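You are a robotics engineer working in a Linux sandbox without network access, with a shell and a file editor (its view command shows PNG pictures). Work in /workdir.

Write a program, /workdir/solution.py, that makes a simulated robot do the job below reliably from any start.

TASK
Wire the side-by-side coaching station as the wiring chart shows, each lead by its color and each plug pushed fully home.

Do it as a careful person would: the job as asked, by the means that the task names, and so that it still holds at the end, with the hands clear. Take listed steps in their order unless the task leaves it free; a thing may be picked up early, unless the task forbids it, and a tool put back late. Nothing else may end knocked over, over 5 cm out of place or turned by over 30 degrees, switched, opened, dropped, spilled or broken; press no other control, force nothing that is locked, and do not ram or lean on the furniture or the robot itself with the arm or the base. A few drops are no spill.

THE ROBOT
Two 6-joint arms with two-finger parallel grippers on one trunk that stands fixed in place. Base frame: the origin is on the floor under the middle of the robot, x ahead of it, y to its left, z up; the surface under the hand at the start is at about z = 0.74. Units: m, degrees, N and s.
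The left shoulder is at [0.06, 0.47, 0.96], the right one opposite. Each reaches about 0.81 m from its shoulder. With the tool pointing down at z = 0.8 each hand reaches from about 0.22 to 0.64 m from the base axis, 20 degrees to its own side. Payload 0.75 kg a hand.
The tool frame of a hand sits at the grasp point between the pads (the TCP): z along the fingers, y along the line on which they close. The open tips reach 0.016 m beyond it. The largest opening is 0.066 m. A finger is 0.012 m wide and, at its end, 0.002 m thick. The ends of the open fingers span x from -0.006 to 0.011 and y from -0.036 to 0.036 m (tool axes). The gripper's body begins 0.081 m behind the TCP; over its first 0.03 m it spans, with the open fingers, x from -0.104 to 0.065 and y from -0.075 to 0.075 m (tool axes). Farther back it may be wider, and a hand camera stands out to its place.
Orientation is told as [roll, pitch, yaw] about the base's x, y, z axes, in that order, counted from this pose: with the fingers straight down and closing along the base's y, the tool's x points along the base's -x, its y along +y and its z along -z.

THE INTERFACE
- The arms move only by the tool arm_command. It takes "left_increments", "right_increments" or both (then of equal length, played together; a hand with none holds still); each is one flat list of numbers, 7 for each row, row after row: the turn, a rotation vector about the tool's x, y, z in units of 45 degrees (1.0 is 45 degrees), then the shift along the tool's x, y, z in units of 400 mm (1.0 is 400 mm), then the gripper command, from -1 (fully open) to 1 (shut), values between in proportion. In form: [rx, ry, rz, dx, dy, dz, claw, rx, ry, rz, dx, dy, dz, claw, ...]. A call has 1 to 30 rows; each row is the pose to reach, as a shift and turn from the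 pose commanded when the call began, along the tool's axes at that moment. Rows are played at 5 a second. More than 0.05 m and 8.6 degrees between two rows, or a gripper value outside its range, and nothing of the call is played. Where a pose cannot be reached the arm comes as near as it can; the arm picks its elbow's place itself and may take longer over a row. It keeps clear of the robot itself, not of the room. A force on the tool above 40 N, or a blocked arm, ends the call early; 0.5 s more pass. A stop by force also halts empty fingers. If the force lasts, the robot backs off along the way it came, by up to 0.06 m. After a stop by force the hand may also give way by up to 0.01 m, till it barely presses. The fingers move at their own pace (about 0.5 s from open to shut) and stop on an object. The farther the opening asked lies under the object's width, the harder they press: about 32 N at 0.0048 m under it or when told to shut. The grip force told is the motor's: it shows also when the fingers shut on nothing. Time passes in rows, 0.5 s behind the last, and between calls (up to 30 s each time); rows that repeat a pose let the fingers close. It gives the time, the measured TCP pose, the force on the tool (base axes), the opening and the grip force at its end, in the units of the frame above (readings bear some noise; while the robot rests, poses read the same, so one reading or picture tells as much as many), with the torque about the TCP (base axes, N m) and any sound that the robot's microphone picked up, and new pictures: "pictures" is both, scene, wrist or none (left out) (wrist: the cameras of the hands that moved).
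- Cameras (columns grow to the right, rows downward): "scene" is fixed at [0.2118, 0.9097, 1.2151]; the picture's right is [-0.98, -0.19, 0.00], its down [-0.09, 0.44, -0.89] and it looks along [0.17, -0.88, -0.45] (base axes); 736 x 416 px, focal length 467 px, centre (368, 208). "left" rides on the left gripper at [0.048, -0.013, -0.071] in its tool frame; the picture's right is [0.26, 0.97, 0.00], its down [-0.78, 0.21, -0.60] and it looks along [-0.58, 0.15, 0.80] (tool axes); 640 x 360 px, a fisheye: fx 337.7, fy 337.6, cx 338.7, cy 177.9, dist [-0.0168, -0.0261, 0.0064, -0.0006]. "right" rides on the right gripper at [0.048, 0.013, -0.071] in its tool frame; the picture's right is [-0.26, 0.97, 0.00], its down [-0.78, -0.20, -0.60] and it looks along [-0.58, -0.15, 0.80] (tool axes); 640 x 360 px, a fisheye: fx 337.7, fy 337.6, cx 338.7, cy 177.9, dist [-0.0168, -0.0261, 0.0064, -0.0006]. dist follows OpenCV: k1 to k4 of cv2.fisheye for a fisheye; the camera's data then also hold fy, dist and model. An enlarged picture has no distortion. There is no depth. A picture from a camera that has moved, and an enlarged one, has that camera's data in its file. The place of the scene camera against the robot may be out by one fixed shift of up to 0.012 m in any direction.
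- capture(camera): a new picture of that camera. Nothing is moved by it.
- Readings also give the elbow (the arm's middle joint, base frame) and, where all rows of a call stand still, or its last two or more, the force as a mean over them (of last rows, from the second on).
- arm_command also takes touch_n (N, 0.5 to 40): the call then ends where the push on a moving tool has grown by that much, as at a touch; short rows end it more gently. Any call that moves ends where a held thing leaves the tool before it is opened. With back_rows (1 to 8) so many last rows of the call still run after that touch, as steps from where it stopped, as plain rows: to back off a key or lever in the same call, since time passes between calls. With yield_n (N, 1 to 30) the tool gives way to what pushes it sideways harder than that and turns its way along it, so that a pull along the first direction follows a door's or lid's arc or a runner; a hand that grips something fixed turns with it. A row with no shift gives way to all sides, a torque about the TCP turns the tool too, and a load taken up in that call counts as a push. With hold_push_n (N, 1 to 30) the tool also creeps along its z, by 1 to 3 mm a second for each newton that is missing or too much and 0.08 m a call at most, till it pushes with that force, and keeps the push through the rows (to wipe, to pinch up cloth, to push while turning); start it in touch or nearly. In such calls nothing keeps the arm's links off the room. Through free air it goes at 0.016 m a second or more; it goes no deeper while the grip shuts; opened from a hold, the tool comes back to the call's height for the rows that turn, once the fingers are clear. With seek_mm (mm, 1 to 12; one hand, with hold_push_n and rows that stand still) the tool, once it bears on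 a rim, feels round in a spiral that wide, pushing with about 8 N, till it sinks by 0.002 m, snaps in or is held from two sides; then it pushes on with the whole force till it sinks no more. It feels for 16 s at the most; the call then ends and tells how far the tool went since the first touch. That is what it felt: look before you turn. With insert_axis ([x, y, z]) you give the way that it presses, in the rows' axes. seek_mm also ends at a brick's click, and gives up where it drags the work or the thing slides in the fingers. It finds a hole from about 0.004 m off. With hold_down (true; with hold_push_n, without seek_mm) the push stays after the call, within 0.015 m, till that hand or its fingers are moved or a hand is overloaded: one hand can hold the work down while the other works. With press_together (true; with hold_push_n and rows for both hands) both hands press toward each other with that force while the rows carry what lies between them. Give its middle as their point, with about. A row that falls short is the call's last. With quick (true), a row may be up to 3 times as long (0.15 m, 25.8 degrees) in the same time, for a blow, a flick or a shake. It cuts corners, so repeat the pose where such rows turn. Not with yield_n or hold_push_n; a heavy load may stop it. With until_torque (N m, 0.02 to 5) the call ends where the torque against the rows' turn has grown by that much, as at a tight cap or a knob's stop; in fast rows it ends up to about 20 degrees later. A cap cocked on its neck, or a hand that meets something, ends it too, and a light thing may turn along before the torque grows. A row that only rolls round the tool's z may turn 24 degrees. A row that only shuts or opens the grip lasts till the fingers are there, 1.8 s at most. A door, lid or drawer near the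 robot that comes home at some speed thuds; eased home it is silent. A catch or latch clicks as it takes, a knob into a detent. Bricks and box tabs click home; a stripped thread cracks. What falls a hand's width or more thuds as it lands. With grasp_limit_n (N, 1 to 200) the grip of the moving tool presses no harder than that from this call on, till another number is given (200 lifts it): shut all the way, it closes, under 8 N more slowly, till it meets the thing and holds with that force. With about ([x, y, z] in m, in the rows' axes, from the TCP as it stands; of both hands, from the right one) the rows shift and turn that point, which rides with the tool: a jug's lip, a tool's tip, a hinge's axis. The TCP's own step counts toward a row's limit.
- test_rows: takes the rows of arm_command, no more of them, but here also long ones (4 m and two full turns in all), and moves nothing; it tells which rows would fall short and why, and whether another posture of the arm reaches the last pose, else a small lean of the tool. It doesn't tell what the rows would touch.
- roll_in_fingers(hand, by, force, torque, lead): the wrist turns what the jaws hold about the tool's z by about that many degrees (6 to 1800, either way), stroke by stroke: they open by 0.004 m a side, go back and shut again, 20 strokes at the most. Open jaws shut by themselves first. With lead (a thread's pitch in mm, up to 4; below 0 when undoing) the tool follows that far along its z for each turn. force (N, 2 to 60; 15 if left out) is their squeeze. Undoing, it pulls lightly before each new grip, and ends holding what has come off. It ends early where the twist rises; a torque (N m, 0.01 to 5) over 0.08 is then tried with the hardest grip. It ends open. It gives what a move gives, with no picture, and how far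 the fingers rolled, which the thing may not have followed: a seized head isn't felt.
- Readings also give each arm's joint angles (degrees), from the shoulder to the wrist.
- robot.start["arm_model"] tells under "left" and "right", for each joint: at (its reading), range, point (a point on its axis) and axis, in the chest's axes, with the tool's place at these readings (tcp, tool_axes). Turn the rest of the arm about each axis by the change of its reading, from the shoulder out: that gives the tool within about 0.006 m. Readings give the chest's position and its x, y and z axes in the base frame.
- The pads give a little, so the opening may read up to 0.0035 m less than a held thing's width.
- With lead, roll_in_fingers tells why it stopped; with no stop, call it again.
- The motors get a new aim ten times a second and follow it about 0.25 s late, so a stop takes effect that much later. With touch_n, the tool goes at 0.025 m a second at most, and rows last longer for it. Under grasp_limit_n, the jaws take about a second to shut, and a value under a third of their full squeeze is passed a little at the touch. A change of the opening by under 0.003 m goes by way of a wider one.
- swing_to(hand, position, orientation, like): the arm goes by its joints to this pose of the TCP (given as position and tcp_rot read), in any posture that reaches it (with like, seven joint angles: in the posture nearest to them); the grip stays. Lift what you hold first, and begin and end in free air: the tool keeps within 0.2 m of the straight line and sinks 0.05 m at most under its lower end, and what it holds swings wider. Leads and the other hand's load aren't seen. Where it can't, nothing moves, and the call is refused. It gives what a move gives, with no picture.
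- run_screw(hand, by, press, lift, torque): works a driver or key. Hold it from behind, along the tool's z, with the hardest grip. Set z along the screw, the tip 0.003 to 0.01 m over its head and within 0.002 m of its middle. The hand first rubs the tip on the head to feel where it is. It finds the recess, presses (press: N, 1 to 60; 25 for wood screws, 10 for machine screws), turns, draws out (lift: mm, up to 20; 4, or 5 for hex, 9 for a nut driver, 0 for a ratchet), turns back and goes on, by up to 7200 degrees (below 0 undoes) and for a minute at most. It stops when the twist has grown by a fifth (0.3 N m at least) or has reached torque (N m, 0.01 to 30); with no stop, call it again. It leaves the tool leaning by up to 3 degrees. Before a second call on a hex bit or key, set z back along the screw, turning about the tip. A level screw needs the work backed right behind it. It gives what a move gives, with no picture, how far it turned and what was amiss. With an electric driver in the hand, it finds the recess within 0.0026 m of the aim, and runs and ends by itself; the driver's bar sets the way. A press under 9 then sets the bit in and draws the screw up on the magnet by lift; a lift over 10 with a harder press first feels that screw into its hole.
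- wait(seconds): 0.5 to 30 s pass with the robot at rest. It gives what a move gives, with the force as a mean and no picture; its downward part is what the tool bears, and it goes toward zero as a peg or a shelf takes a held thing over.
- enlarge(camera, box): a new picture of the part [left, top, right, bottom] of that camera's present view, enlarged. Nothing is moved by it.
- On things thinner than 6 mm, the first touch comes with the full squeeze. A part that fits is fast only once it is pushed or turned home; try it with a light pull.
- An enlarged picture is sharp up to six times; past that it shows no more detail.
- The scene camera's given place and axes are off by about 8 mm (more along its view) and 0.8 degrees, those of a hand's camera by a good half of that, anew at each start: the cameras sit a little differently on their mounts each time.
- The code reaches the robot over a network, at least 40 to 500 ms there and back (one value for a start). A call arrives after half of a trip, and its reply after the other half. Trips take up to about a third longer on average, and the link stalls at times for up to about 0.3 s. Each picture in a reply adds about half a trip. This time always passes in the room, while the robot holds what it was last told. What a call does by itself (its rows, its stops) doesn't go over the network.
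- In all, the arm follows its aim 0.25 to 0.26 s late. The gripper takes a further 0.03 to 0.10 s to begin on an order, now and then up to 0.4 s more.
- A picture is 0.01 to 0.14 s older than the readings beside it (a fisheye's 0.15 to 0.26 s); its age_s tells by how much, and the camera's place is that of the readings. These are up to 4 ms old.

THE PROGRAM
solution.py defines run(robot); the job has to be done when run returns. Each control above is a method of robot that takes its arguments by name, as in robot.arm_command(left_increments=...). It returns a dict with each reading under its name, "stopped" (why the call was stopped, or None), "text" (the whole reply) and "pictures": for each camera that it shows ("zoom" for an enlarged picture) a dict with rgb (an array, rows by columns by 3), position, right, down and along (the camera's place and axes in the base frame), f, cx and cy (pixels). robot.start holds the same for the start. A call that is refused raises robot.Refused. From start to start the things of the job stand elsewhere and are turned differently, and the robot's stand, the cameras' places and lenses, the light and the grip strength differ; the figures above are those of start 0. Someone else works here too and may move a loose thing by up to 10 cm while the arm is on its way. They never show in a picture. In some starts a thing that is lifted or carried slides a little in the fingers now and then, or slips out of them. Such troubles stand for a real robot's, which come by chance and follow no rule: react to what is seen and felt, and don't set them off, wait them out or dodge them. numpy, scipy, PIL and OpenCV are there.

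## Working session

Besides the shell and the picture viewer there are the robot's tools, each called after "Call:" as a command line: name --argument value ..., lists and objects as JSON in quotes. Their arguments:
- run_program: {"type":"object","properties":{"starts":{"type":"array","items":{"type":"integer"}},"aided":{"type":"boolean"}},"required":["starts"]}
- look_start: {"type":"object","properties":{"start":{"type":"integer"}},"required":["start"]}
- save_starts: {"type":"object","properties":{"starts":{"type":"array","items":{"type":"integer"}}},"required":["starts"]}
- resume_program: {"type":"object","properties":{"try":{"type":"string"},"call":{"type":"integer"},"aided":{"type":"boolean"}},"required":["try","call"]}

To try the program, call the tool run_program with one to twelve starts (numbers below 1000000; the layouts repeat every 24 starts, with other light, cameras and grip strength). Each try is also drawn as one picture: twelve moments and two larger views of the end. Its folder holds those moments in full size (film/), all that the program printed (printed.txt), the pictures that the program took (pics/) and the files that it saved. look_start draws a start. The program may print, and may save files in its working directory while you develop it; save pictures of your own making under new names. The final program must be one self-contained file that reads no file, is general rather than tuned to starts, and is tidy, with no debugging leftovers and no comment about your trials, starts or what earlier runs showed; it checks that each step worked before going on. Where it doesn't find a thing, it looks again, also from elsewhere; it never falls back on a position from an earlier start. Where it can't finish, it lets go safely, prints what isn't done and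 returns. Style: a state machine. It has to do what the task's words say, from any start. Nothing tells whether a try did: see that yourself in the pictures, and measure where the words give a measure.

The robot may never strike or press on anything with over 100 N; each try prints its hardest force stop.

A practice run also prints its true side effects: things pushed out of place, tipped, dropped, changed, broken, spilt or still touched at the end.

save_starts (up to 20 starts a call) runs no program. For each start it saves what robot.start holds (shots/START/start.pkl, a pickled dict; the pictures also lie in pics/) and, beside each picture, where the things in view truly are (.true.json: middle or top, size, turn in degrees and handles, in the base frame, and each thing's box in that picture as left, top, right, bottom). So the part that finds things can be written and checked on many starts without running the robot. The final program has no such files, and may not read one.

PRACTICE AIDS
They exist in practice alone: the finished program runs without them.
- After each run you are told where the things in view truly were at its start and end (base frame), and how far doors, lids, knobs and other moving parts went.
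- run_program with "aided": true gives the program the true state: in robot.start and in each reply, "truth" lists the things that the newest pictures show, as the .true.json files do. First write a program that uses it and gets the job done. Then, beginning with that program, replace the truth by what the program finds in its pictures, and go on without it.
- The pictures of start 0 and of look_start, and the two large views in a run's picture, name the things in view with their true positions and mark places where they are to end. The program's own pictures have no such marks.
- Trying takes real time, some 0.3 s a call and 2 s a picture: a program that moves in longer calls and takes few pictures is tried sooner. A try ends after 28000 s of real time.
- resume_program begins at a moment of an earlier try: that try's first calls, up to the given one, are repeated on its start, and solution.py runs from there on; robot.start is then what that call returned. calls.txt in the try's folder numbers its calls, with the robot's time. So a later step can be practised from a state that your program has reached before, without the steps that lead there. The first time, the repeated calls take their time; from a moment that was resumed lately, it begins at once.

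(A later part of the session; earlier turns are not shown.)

```bash
cd /workdir && cat src/30_station.py src/35_chart.py src/40_plugs.py src/50_kin.py
```

```text
# ---------------------------------------------------------------- finding the station

def socket_pattern(socket, step):
    """A socket seen from the front: dark hole, grey bevel, pale rim, thin dark line, face."""
    half = np.array([socket.width, socket.height]) / 2
    y, z = np.meshgrid(*(np.arange(-n, n + 1) * step for n in np.ceil((half + 4.5) / step)))
    if socket.width == socket.height:
        out = np.hypot(y, z) - half[0]
    else:
        out = np.maximum(abs(y) - half[0], abs(z) - half[1])
    shades = np.interp(out, (-0.2, 0.2, 0.6, 1.0, 2.7, 3.05, 3.4), (0.1, 0.65, 0.65, 1, 1, socket.face / 2, socket.face))
    return cv2.GaussianBlur(shades.astype(np.float32), (0, 0), 1.0)


def peak_of(scores):
    """The highest score and its place, in cells (column, row) from the middle."""
    inner = scores[1:-1, 1:-1]
    row, column = np.add(np.unravel_index(inner.argmax(), inner.shape), 1)
    trios = np.array([scores[row, column - 1:column + 2], scores[row - 1:row + 2, column]])
    fine = 0.5 * (trios[:, 2] - trios[:, 0]) / np.maximum(2 * trios[:, 1] - trios[:, 0] - trios[:, 2], 1e-6)
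    return scores[row, column], (column, row) + np.clip(fine, -1, 1) - (np.array(scores.shape[::-1]) - 1) / 2


def correlation(patch, seen, pattern):
    """The normalised correlation of the pattern with the seen part of the patch, at each shift."""
    def total(image, weights):
        return cv2.matchTemplate(image * seen, weights, cv2.TM_CCORR)

    count = total(1, pattern ** 0) + 1e-3
    patch_mean, pattern_mean = total(patch, pattern ** 0) / count, total(1, pattern) / count
    patch_spread = total(patch ** 2, pattern ** 0) / count - patch_mean ** 2
    pattern_spread = total(1, pattern ** 2) / count - pattern_mean ** 2
    shared = total(patch, pattern) / count - patch_mean * pattern_mean
    return shared / np.sqrt(abs(patch_spread * pattern_spread) + 1e-7) * ramp(count / pattern.size, 0.3, 0.5)


def find_socket(view, socket, reach):
    """Where on the front face the view shows this socket, or None if it is not seen empty."""
    step = 0.2
    pattern = socket_pattern(socket, step)
    cells = np.array(pattern.shape[::-1]) // 2 + int(reach / step) + 2
    y, z = np.meshgrid(*(np.arange(-n, n + 1) * step for n in cells))
    uv = view.project(socket.centre + y[..., None] * Y + z[..., None] * Z)
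    seen = np.float32(sample(view.hidden, uv, 255) == 0)
    score, (dy, dz) = peak_of(correlation(sample(view.image, uv).min(axis=2), seen, pattern))
    return socket.centre + step * (dy * Y + dz * Z) if score > 0.8 else None


def socket_clues(view, reach):
    clues = [np.zeros((0, 8))]
    for socket in SOCKETS:
        place = find_socket(view, socket, reach) if view.shows(socket.centre + grid((0,), (-3, 3), (-3, 3))).any() else None
        if place is not None:
            planes = view.planes(view.project([place, place]), np.eye(2))
            clues.append(np.c_[[socket.centre] * 2, planes, (40, 40)])
    return np.vstack(clues)


def locate_view(view, focus, sigma):
    """Corrects the view's pose, which is off by a step of about `sigma` at `focus`, against the devices.

    Returns the covariance of that step, or None if the devices were not found.
    """
    guess, frame, doubt = view.pose, Pose(p=focus), sigma[3:].max() + 150 * sigma[:3].max()
    if doubt > 3:
        found = Match(view, [part.at(frame.inv) for part in DEVICES], frame, (3, 9), 12).search(sigma, 3000)[0]
        view.pose = frame @ found.inv @ guess
    for reach in (5, 3.5, 2, 1.2, 0.8) if doubt > 1.5 else (2, 1.2, 0.8):
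        edges, sockets = view.edge_clues(DEVICES, 3, reach), socket_clues(view, 1.5 * reach)
        prior = view.pose @ guess.inv @ frame
        found, covariance = solve_pose(np.vstack([edges, sockets]), frame, prior, 2 * sigma, reach / 5)
        view.pose = frame @ found.inv @ view.pose
    matched = np.sum((edges[:, 7] > 0.3) & (abs(misfit(edges)) < 0.5))
    note("      located", matched, len(edges), np.sum(abs(misfit(sockets)) < 0.5), len(sockets))  #DEV
    if matched + 3 * np.sum(abs(misfit(sockets)) < 0.5) > max(0.35 * len(edges), 14):
        return covariance
    view.pose = guess
    return None


def find_station(picture):
    """The station's rough pose in the base frame, from a picture of the scene camera."""
    view = View(picture, camera_pose(picture))
    pose = Match(view, DEVICES, Pose(p=(520, 0, TABLE_HEIGHT)), (6, 20), 20).search(spread((0.3, 0.3, 7), (60, 60, 3)), 6000)[0]
    pose = Match(view, DEVICES, pose, (4, 10), 12).search(spread((0.5, 0.5, 2), (12, 20, 5)), 2000)[0]
    return Pose(turn(pose.heading * Z), np.r_[pose.p[:2], TABLE_HEIGHT])


# ---------------------------------------------------------------- reading the chart

# The chart's frame: y to the left and z up its face. It draws the devices as blocks, with a wire under each used socket.
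CHART_BLOCKS = [Part(colour, grid((0,), sides, (-60, 61))) for colour, sides in (
    ("green", (169, 210)), ("yellow", (119, 159)), ("black", (21, 111)), ("black", (-71, 13)), ("red", (-131, -79)))]
CHART_WIRES = np.array([(0, y, -68) for y in (189, 140, 96, 76, 55, 35, -11, -47, -94, -116, -153, -173, -194)], float)
INKS = {"green": (0.3, 0.65, 0.4), "yellow": (1, 0.85, 0.25), "red": (0.85, 0.3, 0.25), "blue": (0.25, 0.45, 0.85),
        "black": (0.2, 0.2, 0.2), "white": (0.95, 0.95, 0.95)}
BEHIND_DEVICES = Pose(turn(30 * DEG * Y), (262, 0, 177))


def find_chart(view, guess, sigma):
    """The chart's pose, or None if the view does not show it."""
    pose = Match(view, CHART_BLOCKS, guess, (4, 9), 14).search(sigma, 6000)[0]
    pose, score = Match(view, CHART_BLOCKS, pose, (2, 4), 7).search(spread(3, (15, 5, 6)), 2000)
    pose, _, found = fit_pose([view], CHART_BLOCKS, pose, pose, spread(4, 20), (4, 3, 2, 1.5), 4)
    note("chart", pose.p, rotvec(pose.R) / DEG, score, found)  #DEV
    return pose if found > 0.5 else None


def wire_colour(view, chart, place):
    """The colour of the wire drawn at this place, or None where the paper is blank."""
    def across(offsets):
        points = place + grid((0,), offsets, range(-2, 3))
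        return sample(view.image, view.project(chart(points))).reshape(-1, 5, 3).mean(axis=1)

    offsets, paper = np.arange(-7, 7.5, 0.5), np.percentile(across(range(-14, 15)), 85, axis=0)
    inked = offsets[(across(offsets) / paper).min(axis=1) < 0.85]
    if len(inked) < 2:
        return None
    ink = across((inked[0] + inked[-1]) / 2 + np.array([-0.5, 0, 0.5])).mean(axis=0) / paper
    note("   wire", ink, inked[0], inked[-1])  #DEV
    return min(INKS, key=lambda colour: np.linalg.norm(ink - INKS[colour]))


def read_wiring(view, chart):
    """The colour for each wired socket, or None unless every wire has two ends at sockets that its plugs fit."""
    colours = [wire_colour(view, chart, place) for place in CHART_WIRES]
    wiring = {socket: colour for socket, colour in zip(SOCKETS, colours) if colour}
    sound = all(colours.count(colour) == 2 and SHAPES[colour].fits(socket) for socket, colour in wiring.items())
    return wiring if sound and set(wiring.values()) == set(SHAPES) and view.shows(chart(CHART_WIRES)).all() else None


# ---------------------------------------------------------------- finding the plugs

@dataclass(eq=False)
class Plug:
    colour: str
    pose: Pose
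    score: float = 1.0
    shape: Shape = None

    def __post_init__(self):
        self.shape = self.shape or SHAPES[self.colour]

    @property
    def parts(self):
        return self.shape.parts(self.colour)

    @property
    def middle(self):
        return self.pose(-BODY_LENGTH / 2 * X)

    @property
    def on_side(self):
        return abs(self.pose.R[2, 1]) > 0.7

    @property
    def across(self):
        return self.shape.height if self.on_side else self.shape.width

    @property
    def footprint(self):
        """The upright frame on the table under the plug."""
        return Pose(turn(self.pose.heading * Z), self.pose.p * (1, 1, 0))


def thick_spots(view, colour):
    """Places on the table where something of that colour is about as thick as a plug."""
    mask = np.uint8((view.likeness(colour) > 0.5) & (view.hidden | view.built == 0))
    mask = cv2.morphologyEx(mask, cv2.MORPH_CLOSE, np.ones((3, 3)))
    depth = cv2.GaussianBlur(cv2.distanceTransform(mask, cv2.DIST_L2, 5), (0, 0), 1.0)
    rows, columns = np.nonzero((depth == ndimage.maximum_filter(depth, 9)) & (depth > 2))
    places, spots = view.on_level(np.c_[columns, rows] + 0.5, 6.0), []
    radii = (depth[rows, columns] + 0.5) / view.pixels_per_mm(places)
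    for i in np.argsort(abs(radii - 7)):
        apart = all(np.linalg.norm(places[i] - spot) > 12 for spot in spots)
        if 3.4 < radii[i] < 15 and apart and -310 < places[i, 0] < 110 and view.shows_well(places[i]):
            spots.append(places[i])
    return spots[:10]


def plug_at(view, colour, spot):
    """The plug that, lying at about this spot, fits the view best."""
    shape, parts, guesses = SHAPES[colour], SHAPES[colour].parts(colour), []
    ways = [(0, shape.height)] + [(np.pi / 2, shape.width)] * (shape.width > shape.height + 3)
    for heading, (roll, height) in product(np.arange(0, 360, 20) * DEG, ways):
        pose = Pose(turn(heading * Z), np.r_[spot[:2], height / 2]) @ Pose(turn(roll * X), BODY_LENGTH / 2 * X)
        level = np.kron(np.eye(2), abs(turn(roll * X)))
        found, score = Match(view, parts, pose, (2.0,), 4).search(level @ spread((0, 0, 6), (5, 2, 0)), 100, (0.4,))
        guesses.append((score, found, level))
    plugs = []
    for _, pose, level in sorted(guesses, key=lambda guess: -guess[0])[:2 * len(ways) + 1]:
        found = Match(view, parts, pose, (0.8, 2), 2).search(level @ spread((0, 0, 4), (2.5, 1.2, 0)), 240, (0.5, 0.3, 0.15))
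        plugs.append(Plug(colour, *found))
    return max(plugs, key=lambda plug: plug.score)


def find_plugs(view, colour):
    """The plugs of that colour that lie on the table in this view, the clearest first."""
    plugs = []
    for plug in sorted((plug_at(view, colour, spot) for spot in thick_spots(view, colour)), key=lambda p: -p.score):
        whole = view.shows(plug.pose(grid((-BODY_LENGTH - 6, 0), (0,), (0,)))).all()
        if whole and plug.score > 0.39 and all(np.linalg.norm(plug.middle - other.middle) > 12 for other in plugs):
            plugs.append(plug)
    return plugs


def refit(view, plug, sigma, pivot):
    """The plug fitted to the view, given that it is off by a step of about `sigma` at x = pivot."""
    about = Pose(p=pivot * X)
    parts, prior = [part.at(about.inv) for part in plug.parts], plug.pose @ about
    pose, score = Match(view, parts, prior, (0.8, 2), 2).search(sigma, 1200, leash=0.03)
    pose = fit_pose([view], parts, pose, prior, sigma, (1.5, 1.0, 0.6), 1)[0]
    return replace(plug, pose=pose @ about.inv, score=score)


def seated_plug(view, socket, colour):
    """The plug as the view shows it in or just in front of this socket; its score is low if there is none."""
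    plug = refit(view, Plug(colour, Pose(p=socket.centre - 2 * X)), spread((0.1, 1.5, 1), (5, 0.6, 0.6)), 0)
    mark([view], colour, plug.pose); note("seat", plug.score, plug.pose.p - socket.centre, socket.name)  #DEV
    return plug


def follow_cord(view, plug):
    """Places 5 mm apart along a plug's cable, taken to lie on the table, as far as the view shows it."""
    boot, place = view.on_level(view.project(plug.pose(np.outer((-BODY_LENGTH, -BODY_LENGTH - BOOT_LENGTH), X))), 2.0)
    heading, path, blind = np.arctan2(*(place - boot)[1::-1]), [place], 0
    bends, likeness = np.radians(np.arange(-40, 41, 4)), view.likeness(plug.colour) * (view.hidden == 0)
    while len(path) < CORD_LENGTH / 5 and blind < 6:
        ways = turn(np.outer(heading + bends, Z))
        lines = path[-1] + grid(range(2, 13), (-5, 0, 5), (0,)) @ np.swapaxes(ways, 1, 2)
        right, middle, left = np.moveaxis(sample(likeness, view.project(lines)).reshape(len(bends), -1, 3), 2, 0)
        scores = np.mean(middle - 0.7 * np.minimum(left, right) - 0.15 * (left + right), axis=1) - 0.2 * abs(bends)
        blind = 0 if scores.max() > 0.25 else blind + 1
        heading += bends[scores.argmax()]
        path.append(path[-1] + 5 * ways[scores.argmax(), :, 0])
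    return np.array(path[:len(path) - blind])


def cord_pieces(path, colour):
    """The straight pieces of a cable, heading toward the path's start, with their distances from it."""
    for i in range(3, len(path) - 3):
        chord = path[i - 3] - path[i + 3]
        if np.linalg.norm(chord) > 28.5:
            pose = Pose(turn(np.arctan2(chord[1], chord[0]) * Z), path[i] + unit(chord) * BODY_LENGTH / 2)
            yield 5.0 * i, Plug(colour, pose, shape=CORD)


# ---------------------------------------------------------------- the arms

TOOL_DOWN = np.diag([-1.0, 1.0, -1.0])
LINK_WEIGHTS = (0.0, 7.8, 2.9, 3.9, 2.5, 6.9)


def tool_axes(heading, lean, roll=0.0):
    """The hand from above, its camera behind, the fingertips leaning ahead along `heading`."""
    return turn(heading * Z) @ turn(roll * X) @ turn(-lean * Y) @ TOOL_DOWN


def camera_pose(picture):
    axes = np.array([picture["right"], picture["down"], picture["along"]]).T
    return Pose(turn(rotvec(axes)), 1000 * np.array(picture["position"]))


class Linkage:
    """The six moving joints of an arm, in the base frame."""

    def __init__(self, model, chest):
        self.used = np.flatnonzero(np.linalg.norm(model["axis"], axis=1) > 0.5)
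        self.axes = unit(np.array(model["axis"])[self.used]) @ chest.R.T
        self.points = chest(1000 * np.array(model["point"])[self.used])
        self.rest = np.radians(model["at"])[self.used]
        self.limits = np.radians(model["range"])[self.used]
        self.tool = chest @ Pose(turn(rotvec(np.array(model["tool_axes"]).T)), 1000 * np.array(model["tcp"]))

    def forward(self, q):
        """The tool's pose, the joints' points, and the tool's turn and shift per turn of each joint."""
        link, axes, points = Pose(), [], []
        for axis, point, R in zip(self.axes, self.points, turn(self.axes * (q - self.rest)[:, None])):
            axes.append(link.R @ axis)
            points.append(link(point))
            link = link @ Pose(R, point - R @ point)
        tool, points = link @ self.tool, np.array(points)
        return tool, points, np.c_[axes, np.cross(axes, tool.p - points)].T

    def inverse(self, pose, q):
        """The joint angles near q that give the pose, and by how many mm they miss it."""
        lever = np.array([200, 200, 200, 1, 1, 1])
        for _ in range(25):
            tool, _, jacobian = self.forward(q)
            miss = lever * np.r_[rotvec(pose.R @ tool.R.T), pose.p - tool.p]
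            if np.linalg.norm(miss) < 0.005:
                break
            slopes = lever[:, None] * jacobian
            step = np.linalg.solve(slopes.T @ slopes + 25 * np.eye(6), slopes.T @ miss)
            q = q + step / max(1, abs(step).max() / 0.5)
        return q, np.linalg.norm(miss)


    def weight_torques(self, q):
        """The torque (N m) that the arm's own weight puts on each joint."""
        tool, points, jacobian = self.forward(q)
        middles = np.array([points[0], (points[1] + 2 * points[2]) / 3, (2 * points[2] + points[4]) / 3,
                            (points[2] + 3 * points[4]) / 4, tool((0, 0, -140)), tool((-20, 0, -95))])
        weights = np.triu(np.broadcast_to(LINK_WEIGHTS, (6, 6)))
        levers = (weights @ middles - weights.sum(axis=1)[:, None] * points) / 1000
        return np.sum(np.cross(levers, -Z) * jacobian[:3].T, axis=1)


def twists(axes, points, focus):
    """The turn, and the shift at `focus`, per turn about each of these axes."""
    return np.c_[axes, np.cross(axes, focus - points)].T


class Calibration:
    """Where the tool truly is in the station's frame, learnt from views of the devices.

    The unknowns come in sixes: a step of the base, the joints' zeros, their sag per N m, a step of the tool.
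    """
    DOUBTS = np.r_[spread((0.08, 0.08, 2), (15, 15, 3)), np.radians([0.01, 0.7, 0.7, 2, 2.3, 3]),
                   np.radians([0.01, 0.04, 0.15, 0.3, 0.5, 1]), spread(0.35, 0.7)]
    USUAL_SAG = np.radians([0, 0, 0.13, 0.8, 0.5, 0])
    SCATTER = spread(0.12, 0.5)

    def __init__(self, linkage, base, mount):
        self.linkage, self.first_base, self.mount = linkage, base, mount
        self.values, self.covariance, self.sightings = np.zeros(24), np.diag(self.DOUBTS ** 2), []

    @property
    def base(self):
        return Pose().moved(self.values[:6]) @ self.first_base

    def bend(self, q):
        return self.values[6:12] + (self.USUAL_SAG + self.values[12:18]) * self.linkage.weight_torques(q)

    def tool(self, q):
        return self.base @ self.linkage.forward(q + self.bend(q))[0].moved(self.values[18:])

    def joints(self, tool, near):
        """The joint readings, near these, at which the tool has this pose, and by how many mm they miss."""
        q, miss = self.linkage.inverse(self.base.inv @ tool @ Pose().moved(self.values[18:]).inv, near)
        return q - self.bend(q - self.bend(q)), miss

    def slopes(self, q, focus):
        """The tool's turn, and shift at `focus`, per change of each unknown."""
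        tool, points, jacobian = self.linkage.forward(q + self.values[6:12])
        tool, joints = self.base @ tool, twists(jacobian[:3].T @ self.base.R.T, self.base(points), focus)
        return np.hstack([twists(np.eye(3), 0, focus), np.eye(6)[:, 3:], joints, joints * self.linkage.weight_torques(q),
                          twists(tool.R.T, tool.p, focus), np.eye(6)[:, 3:] @ tool.R])

    def doubt(self, q, focus):
        slopes = self.slopes(q, focus)
        return np.sqrt(np.diag(slopes @ self.covariance @ slopes.T) + self.SCATTER ** 2)

    def learn(self, q, camera, focus, covariance):
        trust = np.linalg.inv(4 * covariance + np.diag(self.SCATTER ** 2))
        self.sightings.append((q, camera @ self.mount.inv, Pose(p=focus), trust))
        for tolerance in (1e6, 1e3, 30, 30) if len(self.sightings) < 8 else (30,):
            normal, pull = np.diag(self.DOUBTS ** -2), -self.values / self.DOUBTS ** 2
            for q, seen, frame, trust in self.sightings:
                miss, slopes = frame.step_to(seen @ self.tool(q).inv @ frame), self.slopes(q, frame.p)
                weighted = slopes.T @ trust / (1 + miss @ trust @ miss / tolerance)
                normal, pull = normal + weighted @ slopes, pull + weighted @ miss
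            self.covariance = np.linalg.inv(normal)
            self.values = self.values + self.covariance @ pull
```

```bash
cd /workdir && cat src/60_arm.py src/70_plan.py
```

```text
OPEN = 66.0
JOINT_LAG = np.radians([0.15, 0.5, 0.42, 0.1, 0.2, 0.15])  # how far a joint comes to rest behind its command
LAG_PER_TORQUE = np.radians([0, 0.085, 0, 0, 0, 0])
PLATE = np.array([(-500, -900, 0), (186, 900, 840)])  # the robot's own plate, in the base frame
MOVED = np.radians([0.15, 0.2, 0.25, 0.3, 0.3, 0.3])


class Interrupted(Exception):
    """A move ended early or could not be made."""


@lru_cache(maxsize=None)
def hand_points(opening):
    """Points all over the hand, in the tool's axes."""
    pieces = HAND + [part.points for part in fingers(opening, FINGER, KNUCKLE, CARRIAGE)]
    share = np.linspace(0, 1, 7)[:, None, None, None]
    return np.unique(np.vstack([(share * p[:, None] + (1 - share) * p).reshape(-1, 3) for p in pieces]).round(1), axis=0)


def fisheye_pixels(picture, rays):
    intrinsics = np.array([[picture["f"], 0, picture["cx"]], [0, picture["fy"], picture["cy"]], [0, 0, 1]])
    flat = (rays[:, :2] / np.maximum(rays[:, 2:], 1e-3))[None]
    return cv2.fisheye.distortPoints(flat, intrinsics, np.array(picture["dist"], float))[0]


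class Arm:
    """One arm with its gripper and camera. Poses are the tool's true ones in the station's frame."""

    def __init__(self, robot, name, station):
        self.robot, self.name, self.side = robot, name, 1 if name == "left" else -1
        chest = Pose(turn(rotvec(np.array(robot.start["chest axes"]).T)), 1000 * np.array(robot.start["chest position"]))
        self.linkage = Linkage(robot.start["arm_model"][name], chest)
        self.lens = robot.start["pictures"][name]
        self.read(robot.start)
        self.aim, self.aim_doubt, self.opening = self.reading, 4.0, OPEN
        self.told_mount = self.reading.inv @ camera_pose(self.lens)
        self.calibration = Calibration(self.linkage, station.inv, self.told_mount)

    def read(self, reply):
        turned = Rotation.from_euler("xyz", reply[self.name + "_tcp_rot"], degrees=True).as_matrix()
        self.reading = Pose(turned @ TOOL_DOWN, 1000 * np.array(reply[self.name + "_position"]))
        told = np.radians(reply[self.name + "_joint angles"])[self.linkage.used]
        self.q = self.linkage.inverse(self.reading, told)[0]
        self.gap = 1000 * reply[self.name + "_finger_gap"]
        self.force = np.array(reply[self.name + "_force"])
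        self.reply = reply

    @property
    def pose(self):
        return self.calibration.tool(self.q)

    @property
    def thickness(self):
        """The width of what the fingers hold, allowing for the pads' give."""
        return self.gap + 1.2

    @property
    def mount(self):
        return self.calibration.mount

    def lag(self, q):
        return JOINT_LAG + LAG_PER_TORQUE * abs(self.linkage.weight_torques(q))

    def posture(self, pose):
        """The joint readings for a pose, with the elbow up and the wrist bent down, or None out of reach."""
        local = self.calibration.base.inv @ pose
        x, y, _ = local(-200 * Z) - self.linkage.points[1]
        waist = -self.side * np.arctan2(y, x)
        twist = waist + self.side * np.arctan2(-local.R[0, 1], local.R[1, 1])
        q, miss = self.calibration.joints(pose, np.array([waist, 0.4, 1.5, 0, 1.2, twist]))
        q = wrap(q)
        within = np.all((q > self.linkage.limits[:, 0] + 2 * DEG) & (q < self.linkage.limits[:, 1] - 2 * DEG))
        return q if miss < 1 and within and q[4] > 0 else None

    def strain(self, pose):
        """How awkward the posture for a pose is: 0 at ease, infinite where it should not be taken."""
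        hand = (self.calibration.base.inv @ pose)(hand_points(30))
        q = self.posture(pose) if np.linalg.norm(hand - np.clip(hand, *PLATE), axis=1).min() > 5 else None
        if q is None:
            return np.inf
        _, _, elbow, forearm, wrist, twist = abs(q) / DEG
        shares = ramp(np.array([elbow, elbow, forearm, wrist, wrist, twist]),
                      np.array([60, 135, 30, 32, 105, 155]), np.array([32, 160, 90, 11, 120, 169]))
        return np.sum(shares ** 2) if shares.max() < 1 else np.inf

    def rows(self, aims):
        rows = [np.r_[self.aim.step_to(aim) / spread(45, 400), 1 - 2 * min(self.opening / OPEN, 1)] for aim in aims]
        return {self.name + "_increments": np.ravel(rows).tolist()}

    def can_reach(self, pose):
        """Asks the robot itself whether it gets from here to a pose nearby."""
        aim = self.linkage.forward(self.calibration.joints(pose, self.q)[0])[0]
        return "fall short" not in self.robot.test_rows(**self.rows([aim]))["text"]

    def play(self, aims, **options):
        """Commands a row for each aim, a pose as the readings give it. Returns why it was stopped, if it was."""
        for first in range(0, len(aims), 30):
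            batch = aims[first:first + 30]
            self.read(self.robot.arm_command(**self.rows(batch), **options))
            line, self.aim = [self.aim] + batch, batch[-1]
            if "on the row's line" in self.reply["text"]:
                passed = [a.moved(a.step_to(b) * k) for a, b in zip(line, batch) for k in np.linspace(0, 1, 20)]
                self.aim, self.aim_doubt = min(passed, key=lambda aim: np.linalg.norm(aim.p - self.reading.p)), 2.0
            elif "now the measured" in self.reply["text"] or np.any(abs(self.aim.step_to(self.reading)) > spread(12, 70)):
                self.aim, self.aim_doubt = self.reading, 4.0
            trace(self, options)  #DEV
            if self.reply["stopped"]:
                return self.reply["stopped"]
        return None

    def follow_aim(self, before):
        """After a free move, corrects the belief of where the command lies by how far each joint trails it."""
        command, moved, lag = self.linkage.inverse(self.aim, self.q)[0], self.q - before, self.lag(self.q)
        trail = command - self.q
        usual = np.where(abs(moved) > MOVED, np.sign(moved) * lag, np.clip(trail, -1.2 * lag, 1.2 * lag))
        gain = 1.0 if abs(usual - trail).max() > 2 * DEG else self.aim_doubt / (self.aim_doubt + 1)
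        self.aim, self.aim_doubt = self.linkage.forward(command + gain * (usual - trail))[0], gain + 0.6

    def way(self, start, end, pace):
        """The aims between two postures: the tool goes straight and turns as the joints would turn it."""
        first, last = self.linkage.forward(start)[0], self.linkage.forward(end)[0]
        count = 1
        while True:
            shares = np.arange(1, count + 1) / count
            aims = [Pose(self.linkage.forward(start + k * (end - start))[0].R, first.p + k * (last.p - first.p)) for k in shares]
            steps = np.array([a.step_to(b) for a, b in zip([first] + aims, aims)]) / spread(8.2, 47)
            excess = np.linalg.norm(steps.reshape(-1, 3), axis=1).max() / pace
            if excess <= 1:
                return aims
            count = int(count * excess) + 1

    def go(self, *poses, pace=1.0, rest=0, free=True):
        """Moves through poses, commanding each joint beyond its goal by the lag that it will keep."""
        aims, goal, command = [], self.q, self.linkage.inverse(self.aim, self.q)[0]
        for pose in poses:
            before, goal, start = goal, self.posture(pose), command
            if goal is None:
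                raise Interrupted("out of reach")
            command = goal + self.lag(goal) * np.clip((goal - before) / (0.06 * DEG), -1, 1)
            aims += self.way(start, command, pace)
        stopped = self.play(aims + aims[-1:] * rest)
        if stopped:
            raise Interrupted(stopped)
        if free:
            self.follow_aim(before)
        note("      go", (goal - self.q) / DEG, self.pose.p - pose.p)  #DEV

    def fly(self, pose, height=120, pace=1.0):
        """Moves to a pose by a way on which the whole hand keeps this high above the table."""
        def raised(low):
            return low.shifted(max(height - low(hand_points(OPEN))[:, 2].min(), 0) * Z)

        if np.all(abs(self.pose.step_to(pose)) < spread(12, 25)):
            return self.go(pose, pace=0.5, rest=1)
        ends = [raised(end) for end in (self.pose, pose) if raised(end).p[2] > end.p[2] + 5]
        return self.go(*[end for end in ends if self.posture(end) is not None], pose, pace=pace, rest=2)

    def park(self):
        self.fly(self.calibration.base @ Pose(tool_axes(0, 0), (310, self.side * 470, TABLE_HEIGHT + 220)))

    def grip(self, opening):
        self.opening = opening
        self.play([self.aim] * 2)

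    def shift(self, *shifts):
        """Shifts the command through these offsets, as far as the arm can follow."""
        corners = np.vstack([np.zeros(3), *shifts]) @ self.calibration.base.R
        self.play([self.aim.shifted(offset) for a, b in zip(corners, corners[1:])
                   for offset in np.linspace(a, b, 2 + int(np.linalg.norm(b - a) / 18))[1:]])

    def push(self, force):
        """Pushes toward the devices, feeling for a hole, and eases off again. Tells whether something snapped in."""
        start = self.reading
        self.play([self.aim] * 6, hold_push_n=force, seek_mm=1.5, insert_axis=self.pose.R[0].tolist())
        snapped = "snap" in self.reply["text"].partition("heard:")[2].split("\n")[0]
        if not self.reply["stopped"]:
            self.aim, self.aim_doubt = self.aim.shifted(self.reading.p - start.p - self.force[0] / 3 * X), 4.0
        for _ in range(3):
            if self.force[0] < -8:
                self.shift(self.force[0] / 4 * X)
        return snapped

    def look(self, point, radius):
        """An enlarged view of what lies within `radius` of a point."""
        camera = self.pose @ self.mount
        corners = fisheye_pixels(self.lens, camera.inv(point) + radius * grid((-1, 1), (-1, 1), (0,)))
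        size = np.array(self.lens["rgb"].shape[1::-1])
        box = np.r_[np.clip(corners.min(axis=0), 0, size - 60), np.clip(corners.max(axis=0), 60, size)]
        picture = self.robot.enlarge(camera=self.name, box=np.round(box).astype(int).tolist())["pictures"]["zoom"]
        view = View(picture, camera)
        view.hidden = view.cover([part.at(self.pose) for part in fingers(self.gap, FINGER, KNUCKLE)], 0.7)
        view.built = view.cover(DEVICES, 2.0)
        keep(self, view, picture)  #DEV
        return view

    def find_mount(self):
        """Finds the camera's true place on the hand from its view of the open fingers."""
        view = self.look(self.pose((0, 0, 5)), 55)
        view.pose, view.hidden, view.built = Pose(), 0 * view.hidden, view.hidden | view.built
        parts, sigma = [part.at(self.told_mount.inv) for part in fingers(self.gap, FINGER)], spread(0.4, (3.5, 3.5, 7))
        pose = Match(view, parts, Pose(), (0.7, 2), 3).search(sigma, 2500)[0]
        pose, _, found = fit_pose([view], parts, pose, Pose(), sigma, (2, 1, 0.5, 0.4), 1)
        self.calibration.mount = self.told_mount @ pose.inv
        note("mount", self.name, self.mount.p, found)  #DEV
        return found > 0.3

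    def learn_from(self, view, focus):
        """Corrects the view's pose against the devices, and the calibration with it. Tells whether it could."""
        doubt = self.calibration.doubt(self.q, focus)
        guess = view.pose  #DEV
        covariance = locate_view(view, focus, doubt)
        note("    learn", self.name, doubt / spread(1, 1), covariance is not None and Pose(p=focus).step_to(view.pose @ guess.inv @ Pose(p=focus)) / spread(1, 1))  #DEV
        if covariance is not None:
            self.calibration.learn(self.q, view.pose, focus, covariance)
            view.built = view.cover(DEVICES, 2.0)
        return covariance is not None

    def viewing(self, point, heading, dip, distance):
        """The tool's pose from which the camera sees a point just past the fingertips."""
        ray = unit(np.array([24.0, 0.0, 16.0]) - self.mount.p)
        R = tool_axes(0, np.arccos(-ray[0]) - dip)
        R = turn((heading - np.arctan2(*(R @ ray)[1::-1])) * Z) @ R
        return Pose(R, point - R @ (self.mount.p + distance * ray))


# ---------------------------------------------------------------- planning

LEANS = np.radians([22, 30, 16, 38, 44])
ROLLS = np.radians([0, -15, 15, -30, 30])
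GRIP_AT = -15.5  # the middle of the pads along a plug
JAW_ROOM = 13.0  # how much wider than a plug the fingers open
AROUND_PLUG = grid(range(-33, 18, 3), range(-21, 22, 3), (0,))


def shove(pose, goal):
    """How far a move to the goal drives a plug back along its stiff cable, whose loop then pushes other things."""
    return max((pose.p - goal) @ pose.R[:, 0], 0)


def grip_pose(lean, depth, along=GRIP_AT):
    """The tool in a plug's frame, with the fingertips `depth` past the plug's axis."""
    R = tool_axes(0, lean)
    tips = grid((-1.5, 8.5), (0,), (16,)) @ R.T
    middle = tips.mean(axis=0)
    on_axis = middle - R[:, 2] * (middle[2] - tips[:, 2].min() - depth) / R[2, 2]
    return Pose(R, along * X - on_axis)


@dataclass
class Grasp:
    """A way of taking a plug off the table."""
    arm: Arm
    plug: Plug
    lean: float
    roll: float
    backward: bool = False
    along: float = GRIP_AT
    cost: float = np.inf

    @property
    def axis(self):
        """The plug's frame once the shut fingers have set it square to them."""
        return self.plug.footprint @ Pose(turn(self.roll * X), self.plug.pose.p[2] * Z)

    def pose(self, room, height=0.0):
        """The tool with the fingers `room` wider than the plug and their lowest corner at this height."""
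        about = Pose(turn(np.pi * self.backward * Z), self.along * X)
        pose = self.axis @ about @ grip_pose(self.lean, self.plug.pose.p[2], 0)
        lowest = min(pose(part.points)[:, 2].min() for part in fingers(self.plug.across + room, FINGER))
        return pose.shifted(self.axis.R[:, 2] * -lowest / np.cos(self.roll) + height * Z)

    @property
    def hover(self):
        pose = self.pose(JAW_ROOM, 50)
        return pose.shifted(-30 * pose.R[:, 2] * (1, 1, 0))


@dataclass
class Tow:
    """A plug that is to be drawn by its cable: where it is or was lost from sight, and how far it is from the grip."""
    end: np.ndarray
    length: float


class Table:
    """What is known to lie on the table and to sit in the sockets."""
    CORNER = np.array([-320.0, -640.0])
    CELLS = (440, 1280)

    def __init__(self):
        self.loose, self.seated = [], {}
        self.random, self.whim = np.random.default_rng(0), 0.0  # whim: how much chance varies the choice of grasp
        self.clutter = np.full(self.CELLS, 0.3, np.float32)
        self.cells = np.dstack([np.moveaxis(np.indices(self.CELLS), 0, -1) + self.CORNER + 0.5, np.full(self.CELLS, 2.0)])

    def update(self, view, colours):
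        """Takes over what the view shows: the clutter, and the loose plugs of these colours."""
        seen = view.shows_well(self.cells)
        self.clutter[seen] = sample(np.max([view.likeness(colour) for colour in SHAPES], axis=0), view.project(self.cells[seen]))
        view.built = view.built | view.cover([part.at(Pose(p=socket.centre)) for socket, colour in self.seated.items()
                                              for part in SHAPES[colour].parts(colour)], 3.0)
        found = [plug for colour in colours for plug in find_plugs(view, colour)]
        for plug in found: mark([view], plug.colour, plug.pose); note("    plug", plug.colour, plug.middle, plug.pose.heading / DEG, plug.score, plug.on_side)  #DEV

        def outdated(old):
            body = old.pose(grid(range(-34, 0, 4), (-2, 2), (0,)))
            gone = view.shows_well(body).all() and sample(view.likeness(old.colour), view.project(body)).mean() < 0.2
            return gone or any(new.colour == old.colour and np.linalg.norm(new.middle - old.middle) < 12 for new in found)

        self.loose = found + [old for old in self.loose if not outdated(old)]
        return found

    def plugs(self, colour):
        """The likeliest loose plugs of a lead."""
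        clearest = sorted((plug for plug in self.loose if plug.colour == colour), key=lambda plug: -plug.score)
        return clearest[:2 - list(self.seated.values()).count(colour)]

    def forget(self, plug):
        self.loose = [other for other in self.loose if other.colour != plug.colour or np.linalg.norm(other.middle - plug.middle) > 8]

    def litter(self, points):
        """The share of these places on the table that something covers."""
        return sample(self.clutter, (points[:, :2] - self.CORNER)[:, ::-1], 1.0).mean()

    def in_the_way(self, plug):
        """How much lies where the fingers would close on a plug, at the best place along it, and that place."""
        strip = grid(np.arange(-7, 7), plug.across / 2 + np.arange(2, 9), (0,))
        strips = np.vstack([strip, strip * (1, -1, 1)])
        return min((self.litter(plug.footprint(strips + x * X)) + abs(x - GRIP_AT) / 50, x) for x in GRIP_AT + np.arange(-3, 3))

    def clearance(self, pose, opening):
        """The hand's distance from the devices, the chart's side of the table and the seated plugs."""
        boxes = [[(150, -450, 0), (500, 450, 300)]]
        for part in DEVICES:
            low, high = part.points.min(axis=0), part.points.max(axis=0)
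            boxes += [[low, (*high[:2], (2 * DEVICE_HEIGHT + high[2]) / 3)], [low + 30 * X, high + 10 * Z]]
        boxes += [socket.centre + [(-40, -7, -6), (0, 7, 6)] for socket in self.seated]
        low, high = np.array(boxes, float).transpose(1, 0, 2)[:, :, None]
        points = pose(hand_points(round(opening)))
        points = points[points[:, 0] > -60]
        return np.linalg.norm(points - np.clip(points, low, high), axis=2).min(initial=20)

    def grasp_cost(self, grasp):
        pose = grasp.pose(JAW_ROOM)
        cost = grasp.arm.strain(pose)
        if cost == np.inf or pose(np.vstack(HAND))[:, 2].min() < 5:
            return np.inf
        room = min(self.clearance(pose, grasp.plug.across + JAW_ROOM), self.clearance(grasp.hover, 44))
        if room < 2 or grasp.arm.strain(grasp.hover) == np.inf:
            return np.inf
        cost += self.whim * self.random.random()
        return cost + 2 * ramp(room, 9, 2) + abs(grasp.roll) / (20 * DEG) + abs(grasp.lean - LEANS[0]) / (30 * DEG)

    def direct_grasp(self, arms, plug, socket, rolls=ROLLS, limit=np.inf):
        """The easiest grasp with which the same hand can also put the plug into the socket, or None."""
        grasps = []
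        for arm, lean in product(arms, LEANS):
            home = Pose(p=socket.centre) @ grip_pose(lean, plug.shape.height / 2)
            strain = max(arm.strain(home), arm.strain(home.shifted(-30 * X)))
            for roll in rolls if strain < np.inf else ():
                grasps.append(Grasp(arm, plug, lean, roll))
                grasps[-1].cost = 1.5 * strain + 0.4 * (lean < LEANS[0]) + self.grasp_cost(grasps[-1])
        return min((grasp for grasp in grasps if grasp.cost < limit), key=lambda grasp: grasp.cost, default=None)

    def any_grasp(self, arms, plug):
        """The easiest grasp for moving the plug on the table, or None."""
        grasps = [Grasp(arm, plug, *how) for arm in arms for how in product(np.radians([22, 0, 38, -20]), ROLLS, (False, True))]
        for grasp in grasps:
            grasp.cost = self.grasp_cost(grasp) + grasp.backward
        return min((grasp for grasp in grasps if grasp.cost < np.inf), key=lambda grasp: grasp.cost, default=None)

    def set_down(self, arm, pose):
        """The pose lowered till the fingertips all but touch the table, or None if the arm cannot take it at ease."""
        pose = pose.shifted((2.5 - pose(hand_points(round(arm.gap + 6)))[:, 2].min()) * Z)
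        return pose if arm.strain(pose) < 1.2 and self.clearance(pose, 30) > 8 else None

    def resting_place(self, arms, arm, held, socket, roll):
        """The tool's pose that lays the held plug, rolled, on a bare spot from which it can be plugged in."""
        now = arm.pose @ held.pose
        anchors = [end.centre for end, colour in self.seated.items() if colour == held.colour]
        spots = [Pose(turn(heading * DEG * Z), (x, y, held.shape.height / 2))
                 for x, y, heading in product(range(-160, -60, 25), range(-420, 440, 30), range(-90, 181, 30))]

        def trouble(spot):
            taut = any(np.linalg.norm(spot.p - anchor) > 300 for anchor in anchors)
            way = np.linalg.norm(spot.p - now.p) + 1.5 * abs(spot.p[1] - socket.y) + 2 * shove(now, spot.p)
            turning = abs(wrap(spot.heading - now.heading)) + 0.8 * abs(spot.heading)
            return 10 * taut + 12 * self.litter(spot(AROUND_PLUG)) + way / 300 + turning / 3

        fallback = None
        for spot in sorted(spots, key=trouble)[:400]:
            pose = self.set_down(arm, spot @ Pose(turn(roll * X)) @ held.pose.inv)
            if pose and self.direct_grasp(arms, replace(held, pose=spot), socket, (0,), 2.5):
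                return pose
            fallback = fallback or pose
        return fallback

    def towing_place(self, arm, held, tow):
        """The tool's pose that lays the held cable so that its plug is drawn onto a bare spot in the open."""
        now = arm.pose @ held.pose
        anchors = [end.centre - 60 * X for end, colour in self.seated.items() if colour == held.colour]
        slack = [max(CORD_LENGTH - tow.length - 40, np.linalg.norm(now.p - anchor)) for anchor in anchors]

        def trouble(spot):
            taut = any(np.linalg.norm(spot - anchor) > most for anchor, most in zip(anchors, slack))
            drawn = np.linalg.norm(spot - tow.end) - tow.length
            landing = tow.end + unit(spot - tow.end) * drawn
            outside = max(abs(landing[0] + 125) - 35, 0) + max(45 - drawn, 0)
            litter = self.litter(landing + AROUND_PLUG) + 0.3 * self.litter(spot + AROUND_PLUG)
            return 100 * taut + outside / 20 + 6 * litter + np.linalg.norm(spot - now.p) / 200

        for spot in sorted(grid(range(-200, -50, 20), range(-480, 500, 20), (2,)), key=trouble)[:60]:
            swing = wrap(np.arctan2(*(tow.end - spot)[1::-1]) - now.heading)
            for share in (0.7, 0.35, 0):
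                pose = self.set_down(arm, Pose(turn((now.heading + share * swing) * Z), spot) @ held.pose.inv)
                if pose:
                    return pose
        return None
```

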